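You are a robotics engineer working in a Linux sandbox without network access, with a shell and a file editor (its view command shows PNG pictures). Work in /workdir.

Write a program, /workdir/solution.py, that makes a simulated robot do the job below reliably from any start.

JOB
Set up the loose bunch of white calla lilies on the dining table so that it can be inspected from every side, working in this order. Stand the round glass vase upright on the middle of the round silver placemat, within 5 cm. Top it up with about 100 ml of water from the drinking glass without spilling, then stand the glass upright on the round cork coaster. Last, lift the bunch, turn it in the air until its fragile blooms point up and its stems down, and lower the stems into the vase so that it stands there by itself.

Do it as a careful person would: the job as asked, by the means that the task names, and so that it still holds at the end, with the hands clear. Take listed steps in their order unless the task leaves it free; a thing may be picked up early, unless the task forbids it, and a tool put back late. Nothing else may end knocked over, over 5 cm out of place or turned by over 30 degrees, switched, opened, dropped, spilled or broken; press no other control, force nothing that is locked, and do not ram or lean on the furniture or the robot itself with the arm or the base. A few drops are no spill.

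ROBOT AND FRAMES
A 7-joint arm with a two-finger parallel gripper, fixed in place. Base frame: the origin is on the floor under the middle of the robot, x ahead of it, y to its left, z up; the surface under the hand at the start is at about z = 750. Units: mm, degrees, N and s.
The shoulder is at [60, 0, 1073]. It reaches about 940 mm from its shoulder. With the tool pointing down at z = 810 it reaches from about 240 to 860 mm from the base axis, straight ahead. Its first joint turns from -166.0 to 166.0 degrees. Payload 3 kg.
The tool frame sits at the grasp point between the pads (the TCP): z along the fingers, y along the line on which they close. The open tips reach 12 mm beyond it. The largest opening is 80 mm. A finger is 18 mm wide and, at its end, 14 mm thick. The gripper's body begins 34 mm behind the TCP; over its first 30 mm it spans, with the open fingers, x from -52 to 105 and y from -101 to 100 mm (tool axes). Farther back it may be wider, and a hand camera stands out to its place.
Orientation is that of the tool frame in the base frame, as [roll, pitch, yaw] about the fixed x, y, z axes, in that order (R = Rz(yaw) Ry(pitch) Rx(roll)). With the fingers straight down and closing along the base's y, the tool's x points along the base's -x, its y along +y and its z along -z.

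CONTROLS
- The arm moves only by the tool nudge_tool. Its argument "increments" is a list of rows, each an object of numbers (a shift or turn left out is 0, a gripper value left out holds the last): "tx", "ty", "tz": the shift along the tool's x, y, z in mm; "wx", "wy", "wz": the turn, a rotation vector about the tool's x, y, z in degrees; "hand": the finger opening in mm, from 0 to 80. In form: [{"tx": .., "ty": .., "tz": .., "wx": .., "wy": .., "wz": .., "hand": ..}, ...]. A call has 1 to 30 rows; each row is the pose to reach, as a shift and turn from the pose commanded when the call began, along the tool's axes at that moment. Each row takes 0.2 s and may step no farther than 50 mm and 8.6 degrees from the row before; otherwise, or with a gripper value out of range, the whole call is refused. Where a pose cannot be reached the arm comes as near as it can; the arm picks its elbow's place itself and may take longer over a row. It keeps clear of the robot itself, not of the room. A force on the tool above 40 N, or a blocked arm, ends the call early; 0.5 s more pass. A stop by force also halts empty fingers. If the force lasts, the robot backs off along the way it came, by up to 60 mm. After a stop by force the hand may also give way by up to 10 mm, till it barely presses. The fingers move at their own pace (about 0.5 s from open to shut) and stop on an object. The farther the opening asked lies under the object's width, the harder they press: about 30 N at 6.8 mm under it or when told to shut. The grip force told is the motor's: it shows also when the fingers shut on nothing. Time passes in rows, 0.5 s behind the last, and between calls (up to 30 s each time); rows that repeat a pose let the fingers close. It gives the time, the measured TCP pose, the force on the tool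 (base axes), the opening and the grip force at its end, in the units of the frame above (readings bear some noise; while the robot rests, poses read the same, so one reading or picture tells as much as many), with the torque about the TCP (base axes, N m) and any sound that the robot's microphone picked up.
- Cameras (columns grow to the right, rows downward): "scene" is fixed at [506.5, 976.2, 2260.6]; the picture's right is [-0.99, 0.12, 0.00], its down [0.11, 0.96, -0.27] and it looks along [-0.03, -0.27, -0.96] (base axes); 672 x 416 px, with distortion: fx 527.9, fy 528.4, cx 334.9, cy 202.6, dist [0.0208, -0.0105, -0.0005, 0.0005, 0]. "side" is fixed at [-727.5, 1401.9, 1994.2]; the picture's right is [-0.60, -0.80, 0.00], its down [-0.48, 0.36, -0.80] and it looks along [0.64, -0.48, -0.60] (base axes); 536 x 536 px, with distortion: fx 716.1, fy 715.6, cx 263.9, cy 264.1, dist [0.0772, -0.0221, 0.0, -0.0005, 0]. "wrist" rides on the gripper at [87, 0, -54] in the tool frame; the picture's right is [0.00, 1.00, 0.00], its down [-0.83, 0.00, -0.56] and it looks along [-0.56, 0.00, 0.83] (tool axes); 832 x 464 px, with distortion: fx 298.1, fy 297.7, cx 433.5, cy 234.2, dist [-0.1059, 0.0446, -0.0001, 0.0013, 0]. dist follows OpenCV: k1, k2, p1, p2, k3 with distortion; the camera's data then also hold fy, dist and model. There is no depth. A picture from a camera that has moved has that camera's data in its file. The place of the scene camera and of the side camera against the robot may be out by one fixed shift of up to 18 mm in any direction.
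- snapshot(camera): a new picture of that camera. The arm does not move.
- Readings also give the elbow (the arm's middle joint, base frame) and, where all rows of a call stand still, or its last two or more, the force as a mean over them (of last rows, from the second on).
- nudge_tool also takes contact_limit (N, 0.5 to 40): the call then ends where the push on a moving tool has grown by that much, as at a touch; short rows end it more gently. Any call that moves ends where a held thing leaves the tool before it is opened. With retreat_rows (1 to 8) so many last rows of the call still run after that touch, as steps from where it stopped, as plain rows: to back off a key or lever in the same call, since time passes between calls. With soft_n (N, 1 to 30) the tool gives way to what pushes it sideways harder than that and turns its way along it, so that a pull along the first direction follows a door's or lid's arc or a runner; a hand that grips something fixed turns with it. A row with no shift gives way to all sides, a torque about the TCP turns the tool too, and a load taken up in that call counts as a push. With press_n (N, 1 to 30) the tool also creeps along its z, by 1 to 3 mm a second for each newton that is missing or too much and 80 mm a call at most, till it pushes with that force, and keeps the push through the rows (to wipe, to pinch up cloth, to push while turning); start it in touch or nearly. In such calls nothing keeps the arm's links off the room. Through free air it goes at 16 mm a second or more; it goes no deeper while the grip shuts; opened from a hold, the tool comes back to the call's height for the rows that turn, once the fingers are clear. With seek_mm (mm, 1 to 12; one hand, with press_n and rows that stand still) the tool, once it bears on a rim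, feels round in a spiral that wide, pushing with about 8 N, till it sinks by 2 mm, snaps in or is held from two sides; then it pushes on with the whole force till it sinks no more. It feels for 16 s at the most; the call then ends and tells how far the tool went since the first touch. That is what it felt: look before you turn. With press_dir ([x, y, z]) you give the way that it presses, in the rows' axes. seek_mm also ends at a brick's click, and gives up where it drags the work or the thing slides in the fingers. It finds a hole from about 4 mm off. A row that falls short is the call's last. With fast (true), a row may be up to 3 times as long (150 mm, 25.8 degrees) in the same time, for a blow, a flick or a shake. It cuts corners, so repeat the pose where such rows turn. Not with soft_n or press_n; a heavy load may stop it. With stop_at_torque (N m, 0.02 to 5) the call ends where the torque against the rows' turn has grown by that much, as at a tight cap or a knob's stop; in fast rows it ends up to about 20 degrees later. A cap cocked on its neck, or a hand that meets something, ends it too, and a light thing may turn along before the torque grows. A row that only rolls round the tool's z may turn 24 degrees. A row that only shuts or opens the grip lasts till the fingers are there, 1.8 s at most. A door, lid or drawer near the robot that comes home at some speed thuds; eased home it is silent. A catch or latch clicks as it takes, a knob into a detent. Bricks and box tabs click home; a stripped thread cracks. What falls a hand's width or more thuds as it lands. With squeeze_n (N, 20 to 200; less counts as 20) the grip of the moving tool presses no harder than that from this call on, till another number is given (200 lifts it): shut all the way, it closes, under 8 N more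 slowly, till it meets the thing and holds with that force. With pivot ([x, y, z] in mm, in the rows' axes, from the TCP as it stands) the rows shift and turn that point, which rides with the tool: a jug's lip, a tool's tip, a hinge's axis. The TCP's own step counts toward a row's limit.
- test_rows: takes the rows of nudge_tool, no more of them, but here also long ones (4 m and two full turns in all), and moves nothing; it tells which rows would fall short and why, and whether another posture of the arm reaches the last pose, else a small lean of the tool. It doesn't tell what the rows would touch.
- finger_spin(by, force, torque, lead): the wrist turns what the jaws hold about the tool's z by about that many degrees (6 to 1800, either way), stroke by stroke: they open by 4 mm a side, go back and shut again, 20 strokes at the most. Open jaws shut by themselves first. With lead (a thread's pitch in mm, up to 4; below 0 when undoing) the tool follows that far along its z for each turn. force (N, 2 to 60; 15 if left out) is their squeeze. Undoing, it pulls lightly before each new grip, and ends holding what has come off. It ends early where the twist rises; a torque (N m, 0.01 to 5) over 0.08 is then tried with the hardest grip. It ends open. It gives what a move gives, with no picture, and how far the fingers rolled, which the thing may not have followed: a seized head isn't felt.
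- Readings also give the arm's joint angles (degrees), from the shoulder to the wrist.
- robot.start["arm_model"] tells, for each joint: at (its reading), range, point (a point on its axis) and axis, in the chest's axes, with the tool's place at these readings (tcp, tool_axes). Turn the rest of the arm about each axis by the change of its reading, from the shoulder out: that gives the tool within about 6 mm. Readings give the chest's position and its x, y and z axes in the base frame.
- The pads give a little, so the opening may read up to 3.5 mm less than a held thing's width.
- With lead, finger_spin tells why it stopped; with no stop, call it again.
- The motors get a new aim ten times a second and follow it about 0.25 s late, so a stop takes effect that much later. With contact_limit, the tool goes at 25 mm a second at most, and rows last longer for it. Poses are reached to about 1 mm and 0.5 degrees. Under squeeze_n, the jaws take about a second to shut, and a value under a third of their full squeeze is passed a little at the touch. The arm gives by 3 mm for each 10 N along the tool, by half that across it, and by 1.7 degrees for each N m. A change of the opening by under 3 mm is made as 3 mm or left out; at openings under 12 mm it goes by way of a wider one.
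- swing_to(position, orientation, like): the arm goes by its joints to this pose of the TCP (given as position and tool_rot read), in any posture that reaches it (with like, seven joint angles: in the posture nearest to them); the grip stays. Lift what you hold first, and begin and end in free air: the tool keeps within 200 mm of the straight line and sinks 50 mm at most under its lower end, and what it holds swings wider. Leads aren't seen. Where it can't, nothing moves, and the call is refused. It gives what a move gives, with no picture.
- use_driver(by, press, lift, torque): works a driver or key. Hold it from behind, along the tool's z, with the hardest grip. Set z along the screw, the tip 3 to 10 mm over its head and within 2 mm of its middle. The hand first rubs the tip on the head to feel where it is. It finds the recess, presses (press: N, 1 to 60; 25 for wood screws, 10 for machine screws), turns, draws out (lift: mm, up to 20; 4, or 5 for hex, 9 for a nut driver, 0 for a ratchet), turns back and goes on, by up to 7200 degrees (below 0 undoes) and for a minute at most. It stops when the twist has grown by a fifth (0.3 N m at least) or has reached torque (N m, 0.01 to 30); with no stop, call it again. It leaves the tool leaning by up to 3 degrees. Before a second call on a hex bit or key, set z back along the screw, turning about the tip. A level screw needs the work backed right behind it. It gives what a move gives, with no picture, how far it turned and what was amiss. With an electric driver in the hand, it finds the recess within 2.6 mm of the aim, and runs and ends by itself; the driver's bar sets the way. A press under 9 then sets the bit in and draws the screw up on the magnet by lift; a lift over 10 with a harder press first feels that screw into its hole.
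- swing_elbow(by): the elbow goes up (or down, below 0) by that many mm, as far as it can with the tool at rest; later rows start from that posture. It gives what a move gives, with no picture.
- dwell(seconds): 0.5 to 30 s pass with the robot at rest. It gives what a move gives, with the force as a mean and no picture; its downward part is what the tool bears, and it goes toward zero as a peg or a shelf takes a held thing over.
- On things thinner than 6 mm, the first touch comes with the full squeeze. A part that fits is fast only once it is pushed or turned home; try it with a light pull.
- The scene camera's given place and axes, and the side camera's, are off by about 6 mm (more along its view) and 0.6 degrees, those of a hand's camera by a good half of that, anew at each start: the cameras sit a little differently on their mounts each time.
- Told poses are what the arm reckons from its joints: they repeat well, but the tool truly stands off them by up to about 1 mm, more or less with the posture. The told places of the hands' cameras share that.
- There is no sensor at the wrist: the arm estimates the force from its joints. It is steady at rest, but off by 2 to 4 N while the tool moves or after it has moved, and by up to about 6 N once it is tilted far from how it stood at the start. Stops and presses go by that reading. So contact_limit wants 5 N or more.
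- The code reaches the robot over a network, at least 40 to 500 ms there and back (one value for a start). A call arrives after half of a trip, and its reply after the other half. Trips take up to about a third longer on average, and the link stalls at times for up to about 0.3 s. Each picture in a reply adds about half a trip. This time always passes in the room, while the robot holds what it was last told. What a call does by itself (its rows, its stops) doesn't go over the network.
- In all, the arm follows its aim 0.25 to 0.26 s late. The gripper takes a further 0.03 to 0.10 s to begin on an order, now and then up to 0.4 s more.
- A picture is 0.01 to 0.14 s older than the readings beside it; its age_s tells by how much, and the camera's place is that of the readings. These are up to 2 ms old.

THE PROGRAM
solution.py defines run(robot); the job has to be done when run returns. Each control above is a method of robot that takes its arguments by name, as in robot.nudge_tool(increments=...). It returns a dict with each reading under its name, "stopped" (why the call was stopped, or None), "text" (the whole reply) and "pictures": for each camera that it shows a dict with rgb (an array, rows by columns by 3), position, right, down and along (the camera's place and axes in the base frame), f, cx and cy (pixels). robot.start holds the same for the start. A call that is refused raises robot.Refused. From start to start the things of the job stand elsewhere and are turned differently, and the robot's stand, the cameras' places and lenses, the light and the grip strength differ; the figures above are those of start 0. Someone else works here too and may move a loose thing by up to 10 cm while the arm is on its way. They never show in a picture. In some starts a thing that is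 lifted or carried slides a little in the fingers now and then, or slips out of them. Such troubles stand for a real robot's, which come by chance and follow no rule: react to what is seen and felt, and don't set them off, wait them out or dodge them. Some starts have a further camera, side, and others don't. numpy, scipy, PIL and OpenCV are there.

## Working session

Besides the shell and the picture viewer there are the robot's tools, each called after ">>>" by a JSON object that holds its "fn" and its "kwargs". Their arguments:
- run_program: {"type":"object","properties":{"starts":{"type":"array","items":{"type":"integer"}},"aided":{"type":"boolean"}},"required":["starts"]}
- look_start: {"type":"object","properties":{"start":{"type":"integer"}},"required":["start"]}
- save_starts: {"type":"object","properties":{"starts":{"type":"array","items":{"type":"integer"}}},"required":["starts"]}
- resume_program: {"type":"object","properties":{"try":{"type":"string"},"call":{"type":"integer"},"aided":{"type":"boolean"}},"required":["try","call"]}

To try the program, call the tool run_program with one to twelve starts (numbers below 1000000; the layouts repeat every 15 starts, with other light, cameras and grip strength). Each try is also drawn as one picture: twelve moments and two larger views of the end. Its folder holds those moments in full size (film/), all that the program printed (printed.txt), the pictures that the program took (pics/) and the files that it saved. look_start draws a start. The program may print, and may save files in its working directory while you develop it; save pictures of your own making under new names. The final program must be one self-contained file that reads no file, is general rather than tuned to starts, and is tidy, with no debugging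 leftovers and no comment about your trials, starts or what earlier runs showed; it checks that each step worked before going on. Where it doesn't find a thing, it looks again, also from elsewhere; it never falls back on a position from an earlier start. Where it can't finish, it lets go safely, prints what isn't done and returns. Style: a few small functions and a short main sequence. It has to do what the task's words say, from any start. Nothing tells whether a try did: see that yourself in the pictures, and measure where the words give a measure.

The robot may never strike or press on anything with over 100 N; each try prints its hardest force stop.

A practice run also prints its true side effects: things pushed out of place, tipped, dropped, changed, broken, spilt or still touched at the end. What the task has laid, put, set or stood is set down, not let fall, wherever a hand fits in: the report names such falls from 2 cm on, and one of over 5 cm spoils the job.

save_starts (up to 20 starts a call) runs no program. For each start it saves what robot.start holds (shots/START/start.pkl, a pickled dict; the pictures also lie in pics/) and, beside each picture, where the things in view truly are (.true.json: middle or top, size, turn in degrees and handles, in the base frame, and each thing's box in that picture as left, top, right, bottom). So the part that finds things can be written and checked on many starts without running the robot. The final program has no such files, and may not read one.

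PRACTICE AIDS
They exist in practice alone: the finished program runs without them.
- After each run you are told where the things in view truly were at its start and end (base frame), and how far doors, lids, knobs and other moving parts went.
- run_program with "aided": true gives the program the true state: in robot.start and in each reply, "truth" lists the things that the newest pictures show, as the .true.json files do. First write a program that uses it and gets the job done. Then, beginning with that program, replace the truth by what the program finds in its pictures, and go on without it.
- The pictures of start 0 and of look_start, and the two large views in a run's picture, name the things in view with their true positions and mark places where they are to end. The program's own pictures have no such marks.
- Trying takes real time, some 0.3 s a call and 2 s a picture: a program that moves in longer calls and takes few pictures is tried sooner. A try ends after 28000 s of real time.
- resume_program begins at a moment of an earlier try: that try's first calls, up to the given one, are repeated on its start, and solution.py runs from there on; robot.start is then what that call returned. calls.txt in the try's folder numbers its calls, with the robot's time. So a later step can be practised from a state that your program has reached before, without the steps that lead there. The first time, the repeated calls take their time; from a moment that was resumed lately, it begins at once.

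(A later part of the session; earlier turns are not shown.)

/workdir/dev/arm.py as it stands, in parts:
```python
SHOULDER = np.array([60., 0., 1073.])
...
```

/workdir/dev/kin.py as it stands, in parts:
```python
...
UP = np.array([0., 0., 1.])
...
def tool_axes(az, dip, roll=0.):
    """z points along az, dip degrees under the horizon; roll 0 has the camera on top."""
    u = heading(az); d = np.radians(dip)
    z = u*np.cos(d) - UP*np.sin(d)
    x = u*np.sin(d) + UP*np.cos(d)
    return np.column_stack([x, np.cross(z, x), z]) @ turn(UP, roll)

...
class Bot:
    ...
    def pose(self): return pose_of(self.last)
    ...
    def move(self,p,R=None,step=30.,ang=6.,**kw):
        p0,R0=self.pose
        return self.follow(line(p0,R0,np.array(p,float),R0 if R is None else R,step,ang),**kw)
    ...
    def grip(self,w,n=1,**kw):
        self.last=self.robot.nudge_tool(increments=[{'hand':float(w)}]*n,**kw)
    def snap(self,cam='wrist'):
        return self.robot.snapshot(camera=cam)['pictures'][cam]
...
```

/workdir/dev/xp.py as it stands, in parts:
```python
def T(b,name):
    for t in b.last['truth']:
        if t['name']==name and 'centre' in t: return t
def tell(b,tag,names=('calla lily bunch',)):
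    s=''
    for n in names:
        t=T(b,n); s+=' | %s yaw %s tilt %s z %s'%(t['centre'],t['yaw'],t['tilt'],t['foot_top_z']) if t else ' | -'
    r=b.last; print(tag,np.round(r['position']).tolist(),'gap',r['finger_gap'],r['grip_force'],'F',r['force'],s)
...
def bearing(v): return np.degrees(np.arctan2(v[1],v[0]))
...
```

```bash
cd /workdir; ls; ls dev; ls runs; wc -l dev/*.py; cat dev/kin.py dev/arm.py
```

```text
dev
pics
runs
shots
solution.py
start0
arm.py
b1.py
b2.py
b3.py
b4.py
body.py
bunch.npz
cam.py
common.py
crop.py
crops.png
e1.py
e2.py
e3.py
e4.py
e5.py
e6.py
e7.py
e8.py
g1.py
g2.py
g3.py
g4.py
gr.pkl
h1.py
kin.py
list.py
m.png
m_scene.png
m_side.png
m_wrist.png
mont.py
ov.png
ov.py
t.py
v1.py
xp.py
002_start0
003_start12
003_start14
004_start12
004_start5
005_start8
006_start12
007_start5
008_start12
009_start8
010_start7
   74 dev/arm.py
   23 dev/b1.py
   21 dev/b2.py
   37 dev/b3.py
   12 dev/b4.py
   14 dev/body.py
   23 dev/cam.py
   33 dev/common.py
   14 dev/crop.py
   19 dev/e1.py
   57 dev/e2.py
   64 dev/e3.py
   17 dev/e4.py
   18 dev/e5.py
   19 dev/e6.py
   17 dev/e7.py
   13 dev/e8.py
   42 dev/g1.py
   18 dev/g2.py
   32 dev/g3.py
    9 dev/g4.py
   14 dev/h1.py
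  105 dev/kin.py
    7 dev/list.py
   13 dev/mont.py
   16 dev/ov.py
    8 dev/t.py
    5 dev/v1.py
   49 dev/xp.py
  793 total
import numpy as np
import cv2
from scipy.spatial.transform import Rotation as Rot

UP = np.array([0., 0., 1.])

def unit(v):
    v = np.asarray(v, float)
    return v / np.linalg.norm(v)

def turn(axis, deg):
    return cv2.Rodrigues(np.asarray(axis, float) * np.radians(deg))[0]

def rotvec(R):
    return Rot.from_matrix(R).as_rotvec()

def heading(deg):
    return np.array([np.cos(np.radians(deg)), np.sin(np.radians(deg)), 0.])

def tool_axes(az, dip, roll=0.):
    """z points along az, dip degrees under the horizon; roll 0 has the camera on top."""
    u = heading(az); d = np.radians(dip)
    z = u*np.cos(d) - UP*np.sin(d)
    x = u*np.sin(d) + UP*np.cos(d)
    return np.column_stack([x, np.cross(z, x), z]) @ turn(UP, roll)

class Kin:
    def __init__(self, start):
        m = start['arm_model']
        C = np.array(start['chest axes']).T; o = np.array(start['chest position'])
        self.at = np.array(m['at']); self.lo, self.hi = np.array(m['range']).T
        self.pt = np.array(m['point']) @ C.T + o
        self.ax = np.array([unit(C @ a) for a in m['axis']])
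        self.p0 = C @ m['tcp'] + o
        self.R0 = Rot.from_matrix(C @ np.array(m['tool_axes']).T).as_matrix()
    def chain(self, q):
        R, t = np.eye(3), np.zeros(3); pts=[]; axs=[]; fr=[]
        for i in range(7):
            pts.append(R @ self.pt[i] + t); axs.append(R @ self.ax[i])
            Ri = turn(self.ax[i], q[i]-self.at[i])
            t = t + R @ (self.pt[i] - Ri @ self.pt[i]); R = R @ Ri
            fr.append((R,t))
        return R @ self.p0 + t, R @ self.R0, np.array(pts), np.array(axs), fr
    def fk(self, q):
        return self.chain(q)[:2]
    def ik(self, p, R, q0, iters=100, bias=None):
        q = np.array(q0, float)
        for k in range(iters):
            pc, Rc, pts, axs, _ = self.chain(q)
            e = np.r_[(p-pc)/300., rotvec(R @ Rc.T)]
            if np.abs(e).max() < 3e-4 and (bias is None or k>iters//2): return q
            J = np.vstack([np.cross(axs, pc-pts).T/300., axs.T])
            Jp = J.T @ np.linalg.inv(J@J.T + 1e-3*np.eye(6))
            dq = Jp @ e
            if bias is not None and k<=iters//2:
                dq += (np.eye(7)-Jp@J) @ (0.3*np.radians(bias-q))
            dq = np.degrees(dq); m=np.abs(dq).max()
            if m>15: dq*=15/m
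            q = np.clip(q+dq, self.lo+2, self.hi-2)
        return None

def pose_of(r):
    return np.array(r['position'],float), Rot.from_euler('xyz', r['tool_rot'], degrees=True).as_matrix()

def rows_to(p0,R0,poses,hand=None):
    rows=[]
    for p,R in poses:
        t=R0.T@(p-p0); w=np.degrees(rotvec(R0.T@R))
        row=dict(zip(('tx','ty','tz','wx','wy','wz'),map(float,np.r_[t,w])))
        if hand is not None: row['hand']=float(hand)
        rows.append(row)
    return rows

def line(p0,R0,p1,R1,step=30.,ang=6.):
    w=rotvec(R1@R0.T)
    n=int(max(1,np.ceil(np.linalg.norm(p1-p0)/step),np.ceil(np.degrees(np.linalg.norm(w))/ang)))
    return [(p0+(p1-p0)*k/n, Rot.from_rotvec(w*k/n).as_matrix()@R0) for k in range(1,n+1)]

class Bot:
    def __init__(self, robot):
        self.robot=robot; self.last=robot.start; self.kin=Kin(robot.start)
    @property
    def pose(self): return pose_of(self.last)
    @property
    def q(self): return np.array(self.last['joint angles'])
    def follow(self, poses, hand=None, **kw):
        for i in range(0,len(poses),30):
            p0,R0=self.pose
            self.last=self.robot.nudge_tool(increments=rows_to(p0,R0,poses[i:i+30],hand),**kw)
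            if self.last['stopped']:
                print('STOPPED',self.last['stopped']); return False
        return True
    def move(self,p,R=None,step=30.,ang=6.,**kw):
        p0,R0=self.pose
        return self.follow(line(p0,R0,np.array(p,float),R0 if R is None else R,step,ang),**kw)
    def swing(self,p,R,like=None):
        kw={} if like is None else {'like':[float(x) for x in like]}
        self.last=self.robot.swing_to(position=[float(x) for x in p],orientation=[float(x) for x in Rot.from_matrix(R).as_euler('xyz',degrees=True)],**kw)
    def grip(self,w,n=1,**kw):
        self.last=self.robot.nudge_tool(increments=[{'hand':float(w)}]*n,**kw)
    def snap(self,cam='wrist'):
        return self.robot.snapshot(camera=cam)['pictures'][cam]
    def say(self,tag=''):
        r=self.last
        print(tag,'t',r['time'],'p',r['position'],'rot',r['tool_rot'],'q',r['joint angles'],'F',r['force'],'M',r['moment'],'gap',r['finger_gap'],r['grip_force'])
SHOULDER = np.array([60., 0., 1073.])
UPPER, FORE, WRIST = np.array([82.5, 0, 316.]), np.array([-82.5, 0, 384.]), np.array([-88., 0, 207.])
Q_LO = np.array([-164., -99, -164, 6, -164, -33, -209]); Q_HI = np.array([164., 99, 164, 174, 164, 179, 119])

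def spin(k, deg):
    a = np.radians(deg); c, s = np.cos(a), np.sin(a)
    R = np.zeros(np.shape(a) + (3, 3)); i, j = (k + 1) % 3, (k + 2) % 3
    R[..., k, k], R[..., i, i], R[..., j, j], R[..., j, i], R[..., i, j] = 1, c, c, s, -s
    return R

def links(q):
    q = np.asarray(q, float); Rs = [spin(2, q[..., 0])]
    for i in range(1, 7): Rs.append(Rs[-1] @ spin(1 if i % 2 else 2, q[..., i]))
    elbow = SHOULDER + Rs[2] @ UPPER; wrist = elbow + Rs[3] @ FORE
    return Rs, elbow, wrist, wrist + Rs[5] @ WRIST

def postures(p, R, step=3., margin=2.):
    q7 = np.arange(Q_LO[6], Q_HI[6], step)
    R6 = R @ spin(2, -q7); v = p - R6 @ WRIST - SHOULDER
    a, b = np.linalg.norm(UPPER), np.linalg.norm(FORE)
    with np.errstate(invalid='ignore'):
        q4 = np.degrees(np.arccos(((v * v).sum(1) - a * a - b * b) / (2 * a * b)) + np.arctan2(UPPER[0], UPPER[2]) - np.arctan2(FORE[0], FORE[2]))
        v4 = spin(1, -q4) @ UPPER + FORE; v6 = np.einsum('nji,nj->ni', R6, v)
        s5 = np.degrees(np.arcsin(-v6[:, 1] / v4[:, 0]))
    out = []
    for q5 in (s5, 180 - s5):
        q6 = np.degrees(np.arctan2(v4[:, 0] * np.cos(np.radians(q5)), v4[:, 2]) - np.arctan2(v6[:, 0], v6[:, 2]))
        R3 = R6 @ spin(1, -q6) @ spin(2, -q5) @ spin(1, -q4)
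        for s in (1, -1):
            q1 = np.degrees(np.arctan2(s * R3[:, 1, 2], s * R3[:, 0, 2])); q2 = s * np.degrees(np.arccos(np.clip(R3[:, 2, 2], -1, 1)))
            q3 = np.degrees(np.arctan2(s * R3[:, 2, 1], -s * R3[:, 2, 0]))
            out.append(np.c_[q1, q2, q3, q4, q5, q6, q7])
    q = (np.vstack(out) - Q_LO) % 360 + Q_LO
    return q[((q > Q_LO + margin) & (q < Q_HI - margin)).all(1)]

ARM_R = np.array([62.] * 4 + [58] * 3 + [60] * 3 + [42] * 4 + [52] * 3 + [48] * 4 + [45])
def arm_balls(q):
    Rs, elbow, wrist, tcp = links(q)
    def at(o, R, pts): return o[..., None, :] + np.einsum('...ij,kj->...ki', R, np.array(pts, float))
    return np.concatenate([
        at(elbow, Rs[2], [[-82.5, 0, -z] for z in (0, 70, 140, 210)] + [[0, y, 0] for y in (-60, 0, 60)]),
        at(wrist, Rs[4], [[0, 0, -340], [0, 0, -280], [0, 0, -220], [0, 50, -180], [0, 70, -140], [0, 85, -100], [0, 90, -60], [0, 0, 0], [0, 40, 0], [0, 82, 0]]),
        at(wrist, Rs[5], [[-88, 0, z] for z in (-45, -10, 25, 60)] + [[-45, 0, 0]])], -2)

def boxpts(x,y,z,s=6.):
    ax=[np.linspace(a,b,max(2,int(np.ceil((b-a)/s))+1)) for a,b in (x,y,z)]
    P=np.stack(np.meshgrid(*ax,indexing='ij'),-1); m=np.ones(P.shape[:3],bool); m[1:-1,1:-1,1:-1]=False
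    return P[m]
def hand_cloud(s=8.):
    B=boxpts((-1*17,17),(-101,101),(-100,-34),s); B[:,0]*=1+(-34-B[:,2])/66*10/17
    cam=boxpts((-13,13),(-13,13),(-13,13),s)@turn([0,1,0],-34).T+[94,0,-69]
    stalk=np.vstack([boxpts((-5,5),(-5,5),(-5,5),10)+np.array([25,0,-96])*(1-t)+np.array([84,0,-74])*t for t in np.linspace(0,1,7)])
    a=np.radians(np.arange(0,360,15)); cyl=np.vstack([np.c_[46*np.cos(a),46*np.sin(a),a*0+z] for z in (-110,-125,-140,-160)])
    return np.vstack([B,boxpts((-52,-22),(-17,17),(-82,-46),s),cam,stalk,cyl,boxpts((-32,32),(-95,-45),(-145,-112),14),boxpts((-8,8),(45,105),(-128,-105),14)])
def finger_cloud(w,s=4.):
    F=np.vstack([boxpts((-9,9),(0,14),(-7,12),s),boxpts((-10,10),(9,22),(-20,-7),s*1.5),boxpts((-10,10),(13,26),(-34,-20),s*1.5)])+[0,w/2,0]
    return np.vstack([F,F*[1,-1,1]])

def track(q, path):
    """Joint angles along a path of poses (batched), and how far each pose is missed."""
    q = np.array(q, float); Q, E = [], []
    for p, R in path:
        for k in range(4):
            Rs, elbow, wrist, tcp = links(q)
            D = R @ np.swapaxes(Rs[6], -1, -2)
            e = np.concatenate([(p - tcp) / 300, 0.5 * np.stack([D[..., 2, 1] - D[..., 1, 2], D[..., 0, 2] - D[..., 2, 0], D[..., 1, 0] - D[..., 0, 1]], -1)], -1)
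            if k == 3: break
            ax = np.stack([Rs[i][..., 1 if i % 2 else 2] for i in range(7)], -2)
            arm = tcp[..., None, :] - np.stack([SHOULDER + 0 * tcp] * 3 + [elbow, wrist, wrist, tcp], -2)
            Jt = np.concatenate([np.cross(ax, arm) / 300, ax], -1)
            dq = np.degrees(Jt @ np.linalg.solve(np.swapaxes(Jt, -1, -2) @ Jt + 3e-4 * np.eye(6), e[..., None]))[..., 0]
            q = np.clip(q + dq / np.maximum(1, np.abs(dq).max(-1, keepdims=True) / 12), Q_LO, Q_HI)
        Q.append(q); E.append(np.linalg.norm(e, axis=-1) * 300)
    return np.stack(Q, -2), np.stack(E, -1)
```

```bash
cd /workdir; cat dev/cam.py dev/xp.py dev/common.py dev/mont.py; cat dev/g1.py
```

```text
class Cam:
    def __init__(self, pic):
        self.rgb = pic.get('rgb')
        self.pos = np.array(pic['position'], float)
        self.R = np.array([pic['right'], pic['down'], pic['along']], float)
        self.K = np.array([[pic['f'],0,pic['cx']],[0,pic.get('fy',pic['f']),pic['cy']],[0,0,1.]])
        self.dist = np.array(pic.get('dist',np.zeros(5)),float)
    def project(self, P):
        c = (np.asarray(P,float) - self.pos) @ self.R.T
        z = np.maximum(c[...,2],1e-3)
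        x, y = np.clip(c[...,0]/z,-3,3), np.clip(c[...,1]/z,-3,3)
        k1,k2,p1,p2,k3 = self.dist
        r2 = x*x+y*y; g = 1+r2*(k1+r2*(k2+r2*k3))
        u = self.K[0,0]*(x*g+2*p1*x*y+p2*(r2+2*x*x))+self.K[0,2]
        v = self.K[1,1]*(y*g+p1*(r2+2*y*y)+2*p2*x*y)+self.K[1,2]
        bad = (c[...,2]<5)|(r2>4)
        return np.stack([np.where(bad,-1e4,u),np.where(bad,-1e4,v)],-1)
    def rays(self, uv):
        n = cv2.undistortPointsIter(np.asarray(uv,float).reshape(-1,1,2), self.K, self.dist,None,None,(3,40,1e-8)).reshape(-1,2)
        return np.c_[n,np.ones(len(n))] @ self.R
    def on_plane(self, uv, z):
        d = self.rays(uv)
        return self.pos + d*((z-self.pos[2])/d[:,2])[:,None]
def T(b,name):
    for t in b.last['truth']:
        if t['name']==name and 'centre' in t: return t
def tell(b,tag,names=('calla lily bunch',)):
    s=''
    for n in names:
        t=T(b,n); s+=' | %s yaw %s tilt %s z %s'%(t['centre'],t['yaw'],t['tilt'],t['foot_top_z']) if t else ' | -'
    r=b.last; print(tag,np.round(r['position']).tolist(),'gap',r['finger_gap'],r['grip_force'],'F',r['force'],s)
def cone_d(P,c):
    r=np.hypot(P[...,0]-c[0],P[...,1]-c[1]); h=P[...,2]-750
    return np.hypot(np.maximum(r-215,0),np.maximum(np.maximum(h-310,135-h),0))
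def cyl_d(P,c,R,top):
    return np.hypot(np.maximum(np.hypot(P[...,0]-c[0],P[...,1]-c[1])-R,0),np.maximum(P[...,2]-top,0))
def path_of(way,step=40,ang=7):
    out=[way[0]]
    for a,c in zip(way,way[1:]): out+=line(*a,*c,step,ang)
    return out
def enter(b,way,obst,step=40):
    """way: from the goal outward. Swing to its last pose in a fitting posture and come down to way[1]."""
    Q0=postures(*way[0],step=2)
    Q,E=track(Q0,path_of(way))
    B=arm_balls(Q); d=np.minimum(B[...,2]-750,obst(B))-ARM_R
    lim=np.minimum(Q-Q_LO,Q_HI-Q).min((1,2))
    sc=np.minimum(d.min((1,2)),50)+np.minimum(lim,25)-0.1*np.abs(Q[:,-1]-b.q).max(1)-1000*(E.max(1)>3)
    for k in np.argsort(-sc)[:12]:
        try: b.swing(*way[-1],Q[k,-1])
        except b.robot.Refused as e: print('refused',Q[k,-1].round()); continue
        print('posture',Q[k,0].round(),'clear',d[k].min().round(),'lim',lim[k].round(),'E',E[k].max().round(1),'dq',np.abs(b.q-Q[k,-1]).max().round(1))
        for w in way[-2:0:-1]: b.move(*w,step=step)
        return True
import warnings; warnings.simplefilter('ignore')
def cam_pose(eye,target,roll,off=8):
    v=unit(target-eye); az=np.degrees(np.arctan2(v[1],v[0])); dip=np.degrees(np.arcsin(-v[2]))
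    R=tool_axes(az,dip,roll)@turn([0,1,0],34+off)
    return eye-R@[87,0,-54],R
def bearing(v): return np.degrees(np.arctan2(v[1],v[0]))
def do_vase(b,depth=8,verbose=True):
    V=('glass vase',)
    v=np.array(T(b,'glass vase')['centre']); m=np.array(T(b,'round placemat')['centre'])
    a=bearing(v-SHOULDER); R=tool_axes(a,90,180); side=R[:,1]*np.sign(R[:,1]@(m-v))
    p=np.r_[v[:2],859-depth]+side*54
    b.move(np.r_[b.pose[0][:2],1100]); b.move(p+UP*200,R,hand=40); b.move(p+UP*40,R); b.move(p,R,step=10)
    b.grip(0,3); verbose and tell(b,'grip',V)
    b.move(p+UP*20,R,step=3); verbose and tell(b,'lift',V)
    b.move(p+UP*40,R,step=10); verbose and tell(b,'lift',V)
    p2=p+np.r_[(m-v)[:2],2]
    b.move(p2+UP*40,R,step=12); verbose and tell(b,'carry',V)
    b.move(p2+UP*8,R,step=8); b.move(p2-UP*5,R,step=2,contact_limit=6); verbose and tell(b,'down',V)
    b.grip(40,3); tell(b,'open',V); b.move(p2+UP*200,R)
import json,pickle,glob,os
exec(open('/workdir/dev/kin.py').read()); exec(open('/workdir/dev/cam.py').read()); exec(open('/workdir/dev/body.py').read())
def start(i): return pickle.load(open(f'/workdir/shots/{i}/start.pkl','rb'))
def truth(i):
    T={}
    for c in ('scene','side','wrist'):
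        f=f'/workdir/shots/{i}/pics/000_{c}.true.json'
        if os.path.exists(f):
            for t in json.load(open(f))['things']:
                if 'centre' in t: T[t['name']]=t
    return T
def load(f):
    d=json.load(open(f[:-4]+'.json')); d['rgb']=cv2.imread(f)[...,::-1].copy(); return d
def rect(cam,c,w=130,z0=740,z1=980,s=2.0,grid=20,gamma=0.7):
    u=unit(np.r_[c[:2]-cam.pos[:2],0]); r=np.cross(u,UP)
    xs=np.arange(-w,w,1/s); zs=np.arange(z1,z0,-1/s)
    P=np.r_[c[:2],0]+xs[None,:,None]*r+zs[:,None,None]*UP
    uv=cam.project(P).astype(np.float32)
    im=cv2.remap(cam.rgb[...,::-1],uv[...,0],uv[...,1],cv2.INTER_CUBIC)
    im=(255*(im/255.)**gamma).astype(np.uint8); g=im.copy()
    if grid:
      for x in range(-int(w//grid)*grid,int(w),grid):
        cv2.line(g,(int((x+w)*s),0),(int((x+w)*s),g.shape[0]),(0,0,255) if x==0 else (255,255,0),1)
      for z in range(750,int(z1),grid):
        cv2.line(g,(0,int((z1-z)*s)),(g.shape[1],int((z1-z)*s)),(255,255,0),1); cv2.putText(im,str(z-750),(0,int((z1-z)*s)),0,0.4,(0,255,255));cv2.putText(g,str(z-750),(0,int((z1-z)*s)),0,0.4,(0,255,255))
    return cv2.addWeighted(im,0.7,g,0.3,0)
def tile(ims,cols):
    h=max(i.shape[0] for i in ims); w=max(i.shape[1] for i in ims)
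    M=np.zeros((((len(ims)+cols-1)//cols)*h,cols*w,3),np.uint8)
    for k,i in enumerate(ims):
        r,c=divmod(k,cols); M[r*h:r*h+i.shape[0],c*w:c*w+i.shape[1]]=i if i.ndim==3 else i[...,None]
    return M
exec(open('/workdir/dev/arm.py').read())
import cv2, numpy as np, sys
def mont(files, cols, out, scale=1.0):
    ims=[cv2.imread(f) for f in files]
    h=max(i.shape[0] for i in ims); w=max(i.shape[1] for i in ims)
    rows=(len(ims)+cols-1)//cols
    M=np.zeros((rows*h,cols*w,3),np.uint8)
    for k,i in enumerate(ims):
        r,c=divmod(k,cols); M[r*h:r*h+i.shape[0],c*w:c*w+i.shape[1]]=i
        cv2.putText(M,files[k][-28:],(c*w+4,r*h+14),0,0.5,(0,255,255),1)
    if scale!=1: M=cv2.resize(M,None,fx=scale,fy=scale,interpolation=cv2.INTER_AREA)
    cv2.imwrite(out,M)
if __name__=='__main__':
    mont(sys.argv[4:],int(sys.argv[2]),sys.argv[1],float(sys.argv[3]))
exec(open('dev/common.py').read())
from scipy import ndimage as ndi
d=np.load('dev/bunch.npz'); occ,gr,gx,gy,gz=[d[k] for k in ('occ','gr','gx','gy','gz')]
lab,n=ndi.label(occ,np.ones((3,3,3)))
pad=40; O=np.pad(occ,pad); org=np.array([gx[0],gy[0],0])-pad*2.5
D=(ndi.distance_transform_edt(~O)-ndi.distance_transform_edt(O)*0.8)*2.5-1
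white=np.pad(occ&(gr<0.3)&(gz>110),pad); DW=ndi.distance_transform_edt(~white)*2.5-1
def dist(P,F=D):
    I=np.clip(np.rint((P-org)/2.5).astype(int),0,np.array(F.shape)-1); return F[I[...,0],I[...,1],I[...,2]]
def vase_d(P,drop=0):
    h=P[...,2]+7+drop; r=np.hypot(P[...,0],P[...,1])
    s=np.abs(np.hypot(r,h-55)-74)-1.5; top=(h-55)>np.hypot(r,h-55)*(52/74)
    return np.where(top,np.hypot(r-50.5,h-106.5)-3,s)
STEM={'A':[(30,-10,90),(40,-15,100),(50,-20,110),(62,-27,120),(72,-32,126)],'B':[(47,2,110),(57,2,120),(68,3,130),(80,3,140),(87,3,150),(97,4,160)],
 'C':[(35,30,110),(41,37,120),(49,44,130),(55,53,140),(58,62,150)],'D':[(-8,37,100),(-12,43,110),(-16,48,120),(-18,53,130),(-21,59,140),(-25,68,150),(-30,77,160)],
 'E':[(-35,22,100),(-40,24,110),(-48,26,120),(-55,28,130),(-70,33,140)]}
H=hand_cloud(9)
if __name__=='__main__':
  res=[]
  F=finger_cloud(34,5)
  for name,pts in STEM.items():
    pts=np.array(pts,float)
    for k in range(1,len(pts)-1):
        t=unit(pts[k+1]-pts[k-1]); e1=unit(np.cross(t,UP)); 
        for a in range(0,360,10):
            y=turn(t,a)@e1
            for bb in range(0,360,10):
                z=turn(y,bb)@t; R=np.column_stack([np.cross(y,z),y,z])
                for off in (0,6):
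                    p=pts[k]-z*off
                    P=H@R.T+p
                    c=min(dist(P).min(),P[:,2].min()-3)
                    if c<2: continue
                    cf=dist(F@R.T+p).min()
                    if cf<2: continue
                    cv=min(vase_d(P).min(),vase_d(F@R.T+p).min())
                    res.append((name,k,a,bb,off,c,cf,cv,p,R))
  pickle.dump(res,open('dev/gr.pkl','wb'))
  for name in STEM:
    L=sorted([r for r in res if r[0]==name],key=lambda r:-min(r[5],r[6]+3,r[7]+3)); print(name,len(L))
    for r in L[:10]:
        z=r[9][:,2]; print('  ',r[1:5],np.round(r[5:8]),r[8].round(),'from az %.0f dip %.0f'%(np.degrees(np.arctan2(-z[1],-z[0])),np.degrees(np.arcsin(-z[2]))),'x',r[9][:,0].round(2))
```

View /workdir/start0/pics/000_side.png

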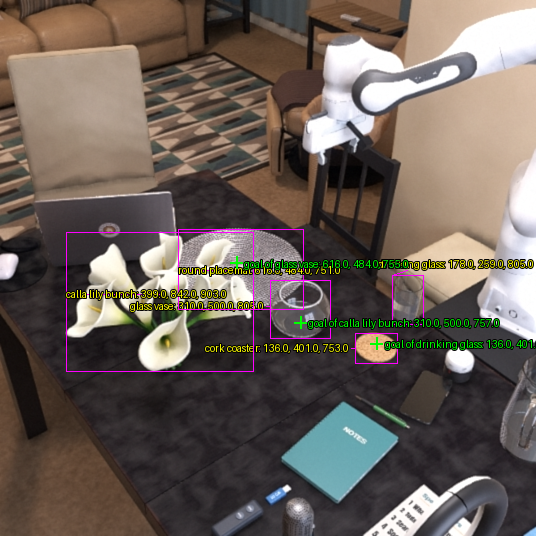

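```bash
cd /workdir; ls runs/003_start12/pics runs/003_start14/pics runs/004_start12/pics runs/004_start5/pics | grep png | tr '\n' ' '; cat dev/b2.py dev/b3.py; cat dev/g3.py; python3 dev/mont.py dev/m.png 3 0.6 $(ls runs/004_start12/pics/*wrist.png | head -12)
```

```text
000_scene.png 000_side.png 000_wrist.png 009_wrist.png 016_wrist.png 022_wrist.png 028_wrist.png 034_wrist.png 000_scene.png 000_side.png 000_wrist.png 007_wrist.png 015_wrist.png 021_wrist.png 028_wrist.png 034_wrist.png 000_scene.png 000_side.png 000_wrist.png 006_wrist.png 012_wrist.png 018_wrist.png 025_wrist.png 031_wrist.png 037_wrist.png 043_wrist.png 050_wrist.png 056_wrist.png 062_wrist.png 068_wrist.png 075_wrist.png 081_wrist.png 087_wrist.png 093_wrist.png 099_wrist.png 105_wrist.png 111_wrist.png 117_wrist.png 123_wrist.png 129_wrist.png 135_wrist.png 142_wrist.png 148_wrist.png 154_wrist.png 159_wrist.png 000_scene.png 000_side.png 000_wrist.png 006_wrist.png 012_wrist.png 018_wrist.png 025_wrist.png 031_wrist.png 037_wrist.png 043_wrist.png 050_wrist.png 056_wrist.png 062_wrist.png 068_wrist.png 075_wrist.png 081_wrist.png exec(open('dev/common.py').read())
from scipy import ndimage as ndi
V=[]
for d,i in (('003_start12',12),('003_start14',14),('004_start12',12),('004_start5',5)):
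    V+=[(i,f) for f in sorted(glob.glob(f'runs/{d}/pics/0*wrist.png')+glob.glob(f'runs/{d}/pics/1*wrist.png'))[1:]]
cams=[]
for i,f in V:
    t=truth(i)['calla lily bunch']; c=np.r_[t['centre'][:2],0]; Q=turn(UP,-t['yaw'])
    cam=Cam(load(f)); cam.pos=Q@(cam.pos-c)-[13,-1,750]; cam.R=cam.R@Q.T; cam.start=i; cams.append(cam)
def seg(cam):
    a=cv2.GaussianBlur(cam.rgb.astype(np.float32),(0,0),0.7); r,g,b=a[...,0],a[...,1],a[...,2]
    green=(g>1.08*r+1)&(g>1.2*b+2)
    cream=(g>0.915*r)&(g>b*1.01)&(g>60)&(g<1.1*r)|((a.min(-1)>215))|((g>0.7*r)&(b<0.45*g)&(g>90))
    return green,cream
if __name__=='__main__':
    ims=[]
    for k,cam in enumerate(cams):
        g,c=seg(cam); im=cam.rgb[...,::-1].copy(); im[~(g|c)]=im[~(g|c)]*0.5+np.array([100,0,40])
        cv2.putText(im,'%d az%d h%d'%(k,np.degrees(np.arctan2(cam.pos[1],cam.pos[0])),cam.pos[2]),(200,40),0,1.2,(0,255,255),2)
        ims.append(cv2.resize(im[:,170:690],None,fx=0.45,fy=0.45,interpolation=cv2.INTER_AREA))
    cv2.imwrite('dev/m.png',tile(ims,7))
__name__='x'
exec(open('dev/b2.py').read())
fm=np.zeros((464,832),np.uint8)
cv2.fillPoly(fm,[np.array([[110,464],[255,305],[330,305],[330,400],[260,464]]),np.array([[530,305],[605,305],[750,464],[600,464],[530,400]])],1)
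S=2.5
gx=np.arange(-250,250,S); gy=np.arange(-200,200,S); gz=np.arange(0,325,S)
masks=[]
for k,cam in enumerate(cams):
    g,c=seg(cam); m=(g|c)
    if k in (28,30,31,33,38,39): m|=cam.rgb.max(-1)<35
    m=cv2.morphologyEx(m.astype(np.uint8),cv2.MORPH_CLOSE,np.ones((3,3)))
    masks.append((cv2.GaussianBlur(np.maximum(m,fm).astype(np.float32),(0,0),0.7),g.astype(np.float32)))
P=np.stack(np.meshgrid(gx,gy,gz,indexing='ij'),-1).reshape(-1,3).astype(np.float32)
miss=np.zeros(len(P),np.float32); alive=np.arange(len(P))
def samp(m,uv,b): return ndi.map_coordinates(m,[uv[:,1],uv[:,0]],order=1,cval=b)
for cam,(m,g) in zip(cams,masks):
    miss[alive]+=1-samp(m,cam.project(P[alive]),1.)
    alive=alive[miss[alive]<12]
print(len(alive))
# per-start camera correction against the core
core=P[miss<3.0]
from scipy.optimize import minimize
for it in range(2):
  for cam,(m,g) in zip(cams,masks):
    mm=cv2.GaussianBlur(m,(0,0),1.0); uv=cam.project(core[::7])
    best=max(((samp(mm,uv+[a,b],1.).mean()-2e-5*(a*a+b*b),a,b) for a in np.arange(-2,2.1,1) for b in np.arange(-2,2.1,1)))
    cam.K[0,2]+=best[1]*0.7; cam.K[1,2]+=best[2]*0.7
  miss[alive]=0
  for cam,(m,g) in zip(cams,masks): miss[alive]+=1-samp(m,cam.project(P[alive]),1.)
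  core=P[miss<3.0]; print(len(core))
gr=np.zeros(len(P),np.float32)
for cam,(m,g) in zip(cams,masks):
    if cam.pos[2]<150: gr[alive]+=samp(g,cam.project(P[alive]),0.)/sum(c.pos[2]<150 for c in cams)
sh=(len(gx),len(gy),len(gz))
occ=(miss<4.0).reshape(sh); lab,n=ndi.label(occ,np.ones((3,3,3))); sz=np.bincount(lab.ravel()); sz[0]=0; occ=sz[lab]>100
np.savez_compressed('dev/bunch.npz',occ=occ,gr=gr.reshape(sh),gx=gx,gy=gy,gz=gz)
I=np.argwhere(occ); print(I.min(0)*S+[gx[0],gy[0],0],I.max(0)*S+[gx[0],gy[0],0],I.mean(0)*S+[gx[0],gy[0],0])
__name__='x'
exec(open('dev/g1.py').read())
rng=np.random.default_rng(0)
F=finger_cloud(80,6); H=hand_cloud(10)
def hand_c(x):
    az,dip,roll,h,s,lat=x
    R=tool_axes(az+180,dip,roll); p=np.array([0,0,h])-R[:,2]*s+R[:,1]*lat
    P=H@R.T+p
    return min(dist(P).min(),P[:,2].min()+2,dist(F@R.T+p).min()+4),p,R
def arm_c(p,R,c,yaw):
    Y=turn(UP,yaw); Q=postures(c+Y@p,Y@R,step=3)
    if not len(Q): return -50,None
    B=(arm_balls(Q)-c)@Y
    d=(np.minimum(dist(B)+np.maximum(0,np.hypot(B[...,0],B[...,1])-300),B[...,2])-ARM_R).min(1)
    return d.max(),Q[d.argmax()]
lo=np.array([-90,-10,-45,40,0,-12]); hi=np.array([70,35,45,90,14,12])
for i in (1,0,6,2,14,5):
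    t=truth(i)['calla lily bunch']; yaw=t['yaw']; c=np.r_[t['centre'][:2],750]+turn(UP,yaw)@[13,-1,0]
    def f(x):
        hc,p,R=hand_c(x)
        if hc<-4: return hc-60,hc,None,None
        ac,q=arm_c(p,R,c,yaw); return min(hc,ac),hc,ac,q
    X=rng.uniform(lo,hi,(6000,6)); sc=np.array([f(x)[0] for x in X]); out=[]
    for k in np.argsort(-sc)[:8]:
        x,s=X[k],sc[k]
        for it in range(400):
            y=np.clip(x+rng.normal(size=6)*[3,2,3,3,2,2]*(1 if it<200 else .4),lo,hi); sy=f(y)[0]
            if sy>=s: x,s=y,sy
        out.append((s,x))
    print('start',i,np.hypot(*(c-SHOULDER)[:2]).round())
    for s,x in sorted(out,key=lambda a:-a[0])[:3]:
        r=f(x); print('   ',x.round(),'hand %.0f arm %s'%(r[1],r[2] and round(r[2])),r[3] if r[3] is None else r[3].round())
```

View /workdir/dev/m.png

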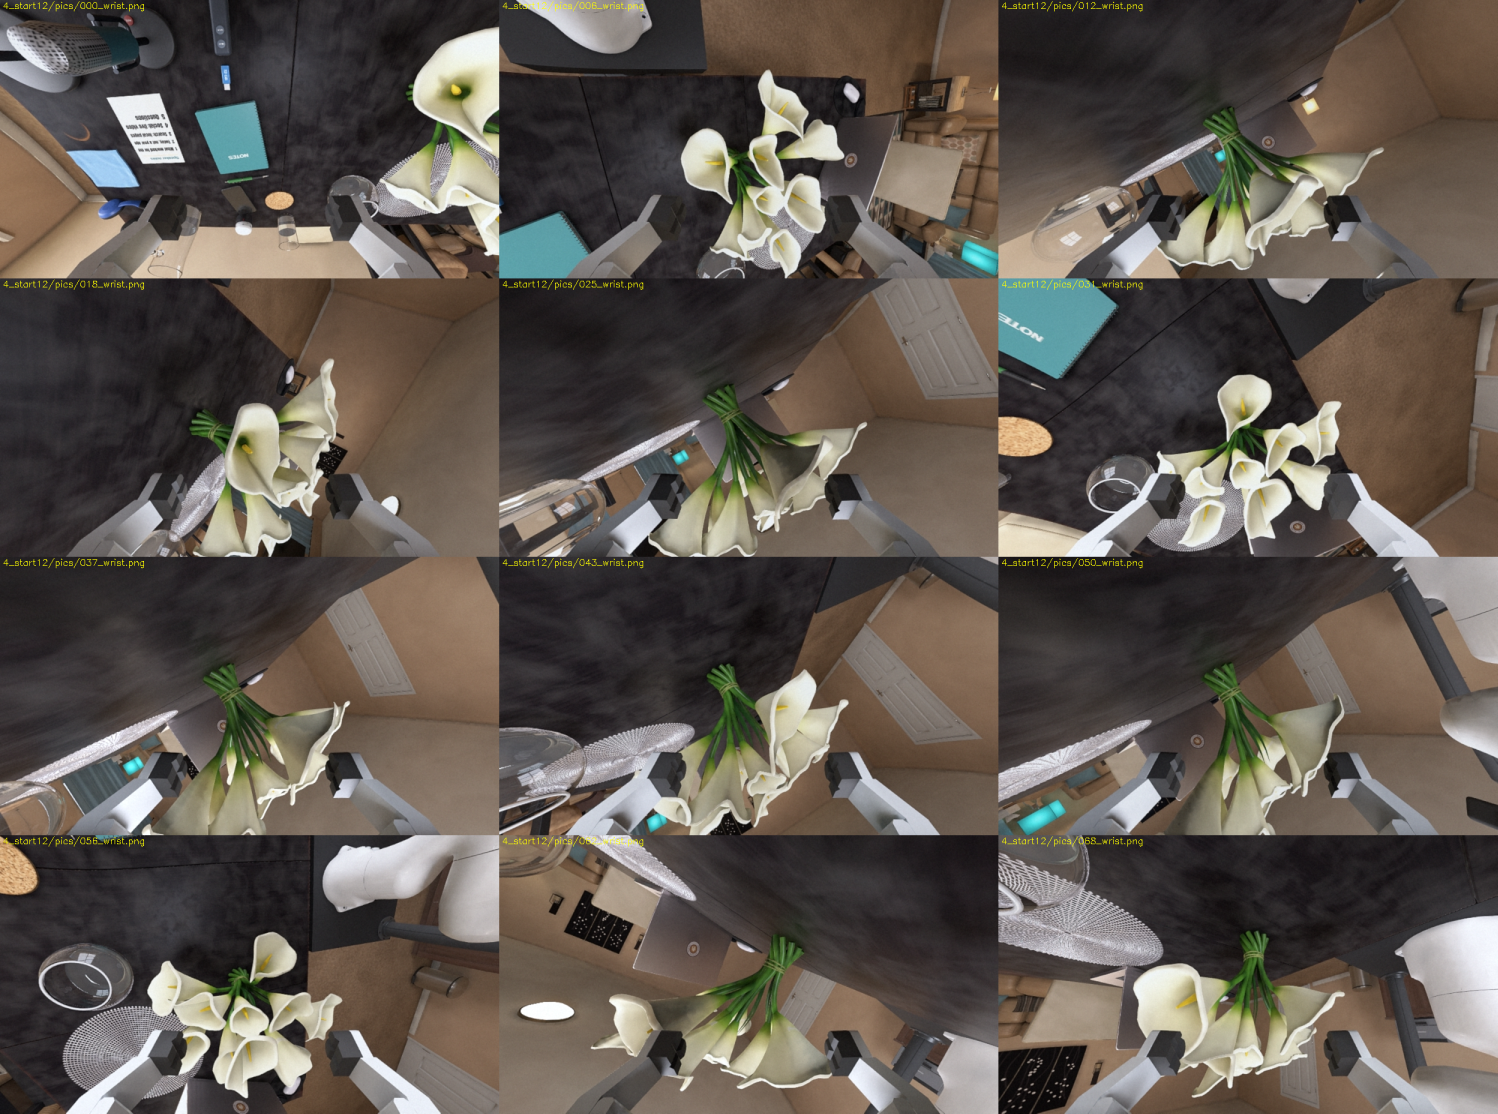

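```bash
cd /workdir; cat > dev/e9.py <<'E'
def run(robot):
    b=Bot(robot); V=('glass vase',)
    print([ (t['name'],t) for t in b.last['truth'] if t['name'] in ('glass vase','drinking glass')][:2])
    for depth in (6,12):
        v=np.array(T(b,'glass vase')['centre'])
        a=bearing(v-SHOULDER); R=tool_axes(a,90,180)
        p=np.r_[v[:2],856.5-depth+6]
        b.move(np.r_[b.pose[0][:2],1000]); b.move(p+UP*120,R,hand=45); b.move(p,R,step=20)
        b.snap()
        b.grip(80,3); tell(b,'grip %d'%depth,V)
        b.move(p+UP*15,R,step=3); tell(b,'lift',V); b.snap()
        b.move(p+UP*15+[60,0,0],R,step=12); tell(b,'carry',V)
        b.last=robot.dwell(seconds=10); tell(b,'dwell',V)
        b.move(p+[60,0,0],R,step=3); tell(b,'down',V)
        b.grip(45,3); tell(b,'rel',V); b.move(p+[60,0,120],R)
    for depth in (0,-3):
        v=np.array(T(b,'glass vase')['centre'])
        a=bearing(v-SHOULDER); R=tool_axes(a,90,180); side=R[:,1]*np.sign(R[0,1])
        p=np.r_[v[:2],859-depth]+side*53
        b.move(p+UP*100,R,hand=40); b.move(p,R,step=15)
        b.grip(0,3); tell(b,'pinch %d'%depth,V)
        b.move(p+UP*20,R,step=3); tell(b,'lift',V)
        b.last=robot.dwell(seconds=10); tell(b,'dwell',V)
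        b.move(p,R,step=3); tell(b,'down',V)
        b.grip(40,3); tell(b,'rel',V); b.move(p+UP*100,R)
E
cat dev/kin.py dev/arm.py dev/xp.py dev/e9.py > solution.py
```

```text
(no output)
```

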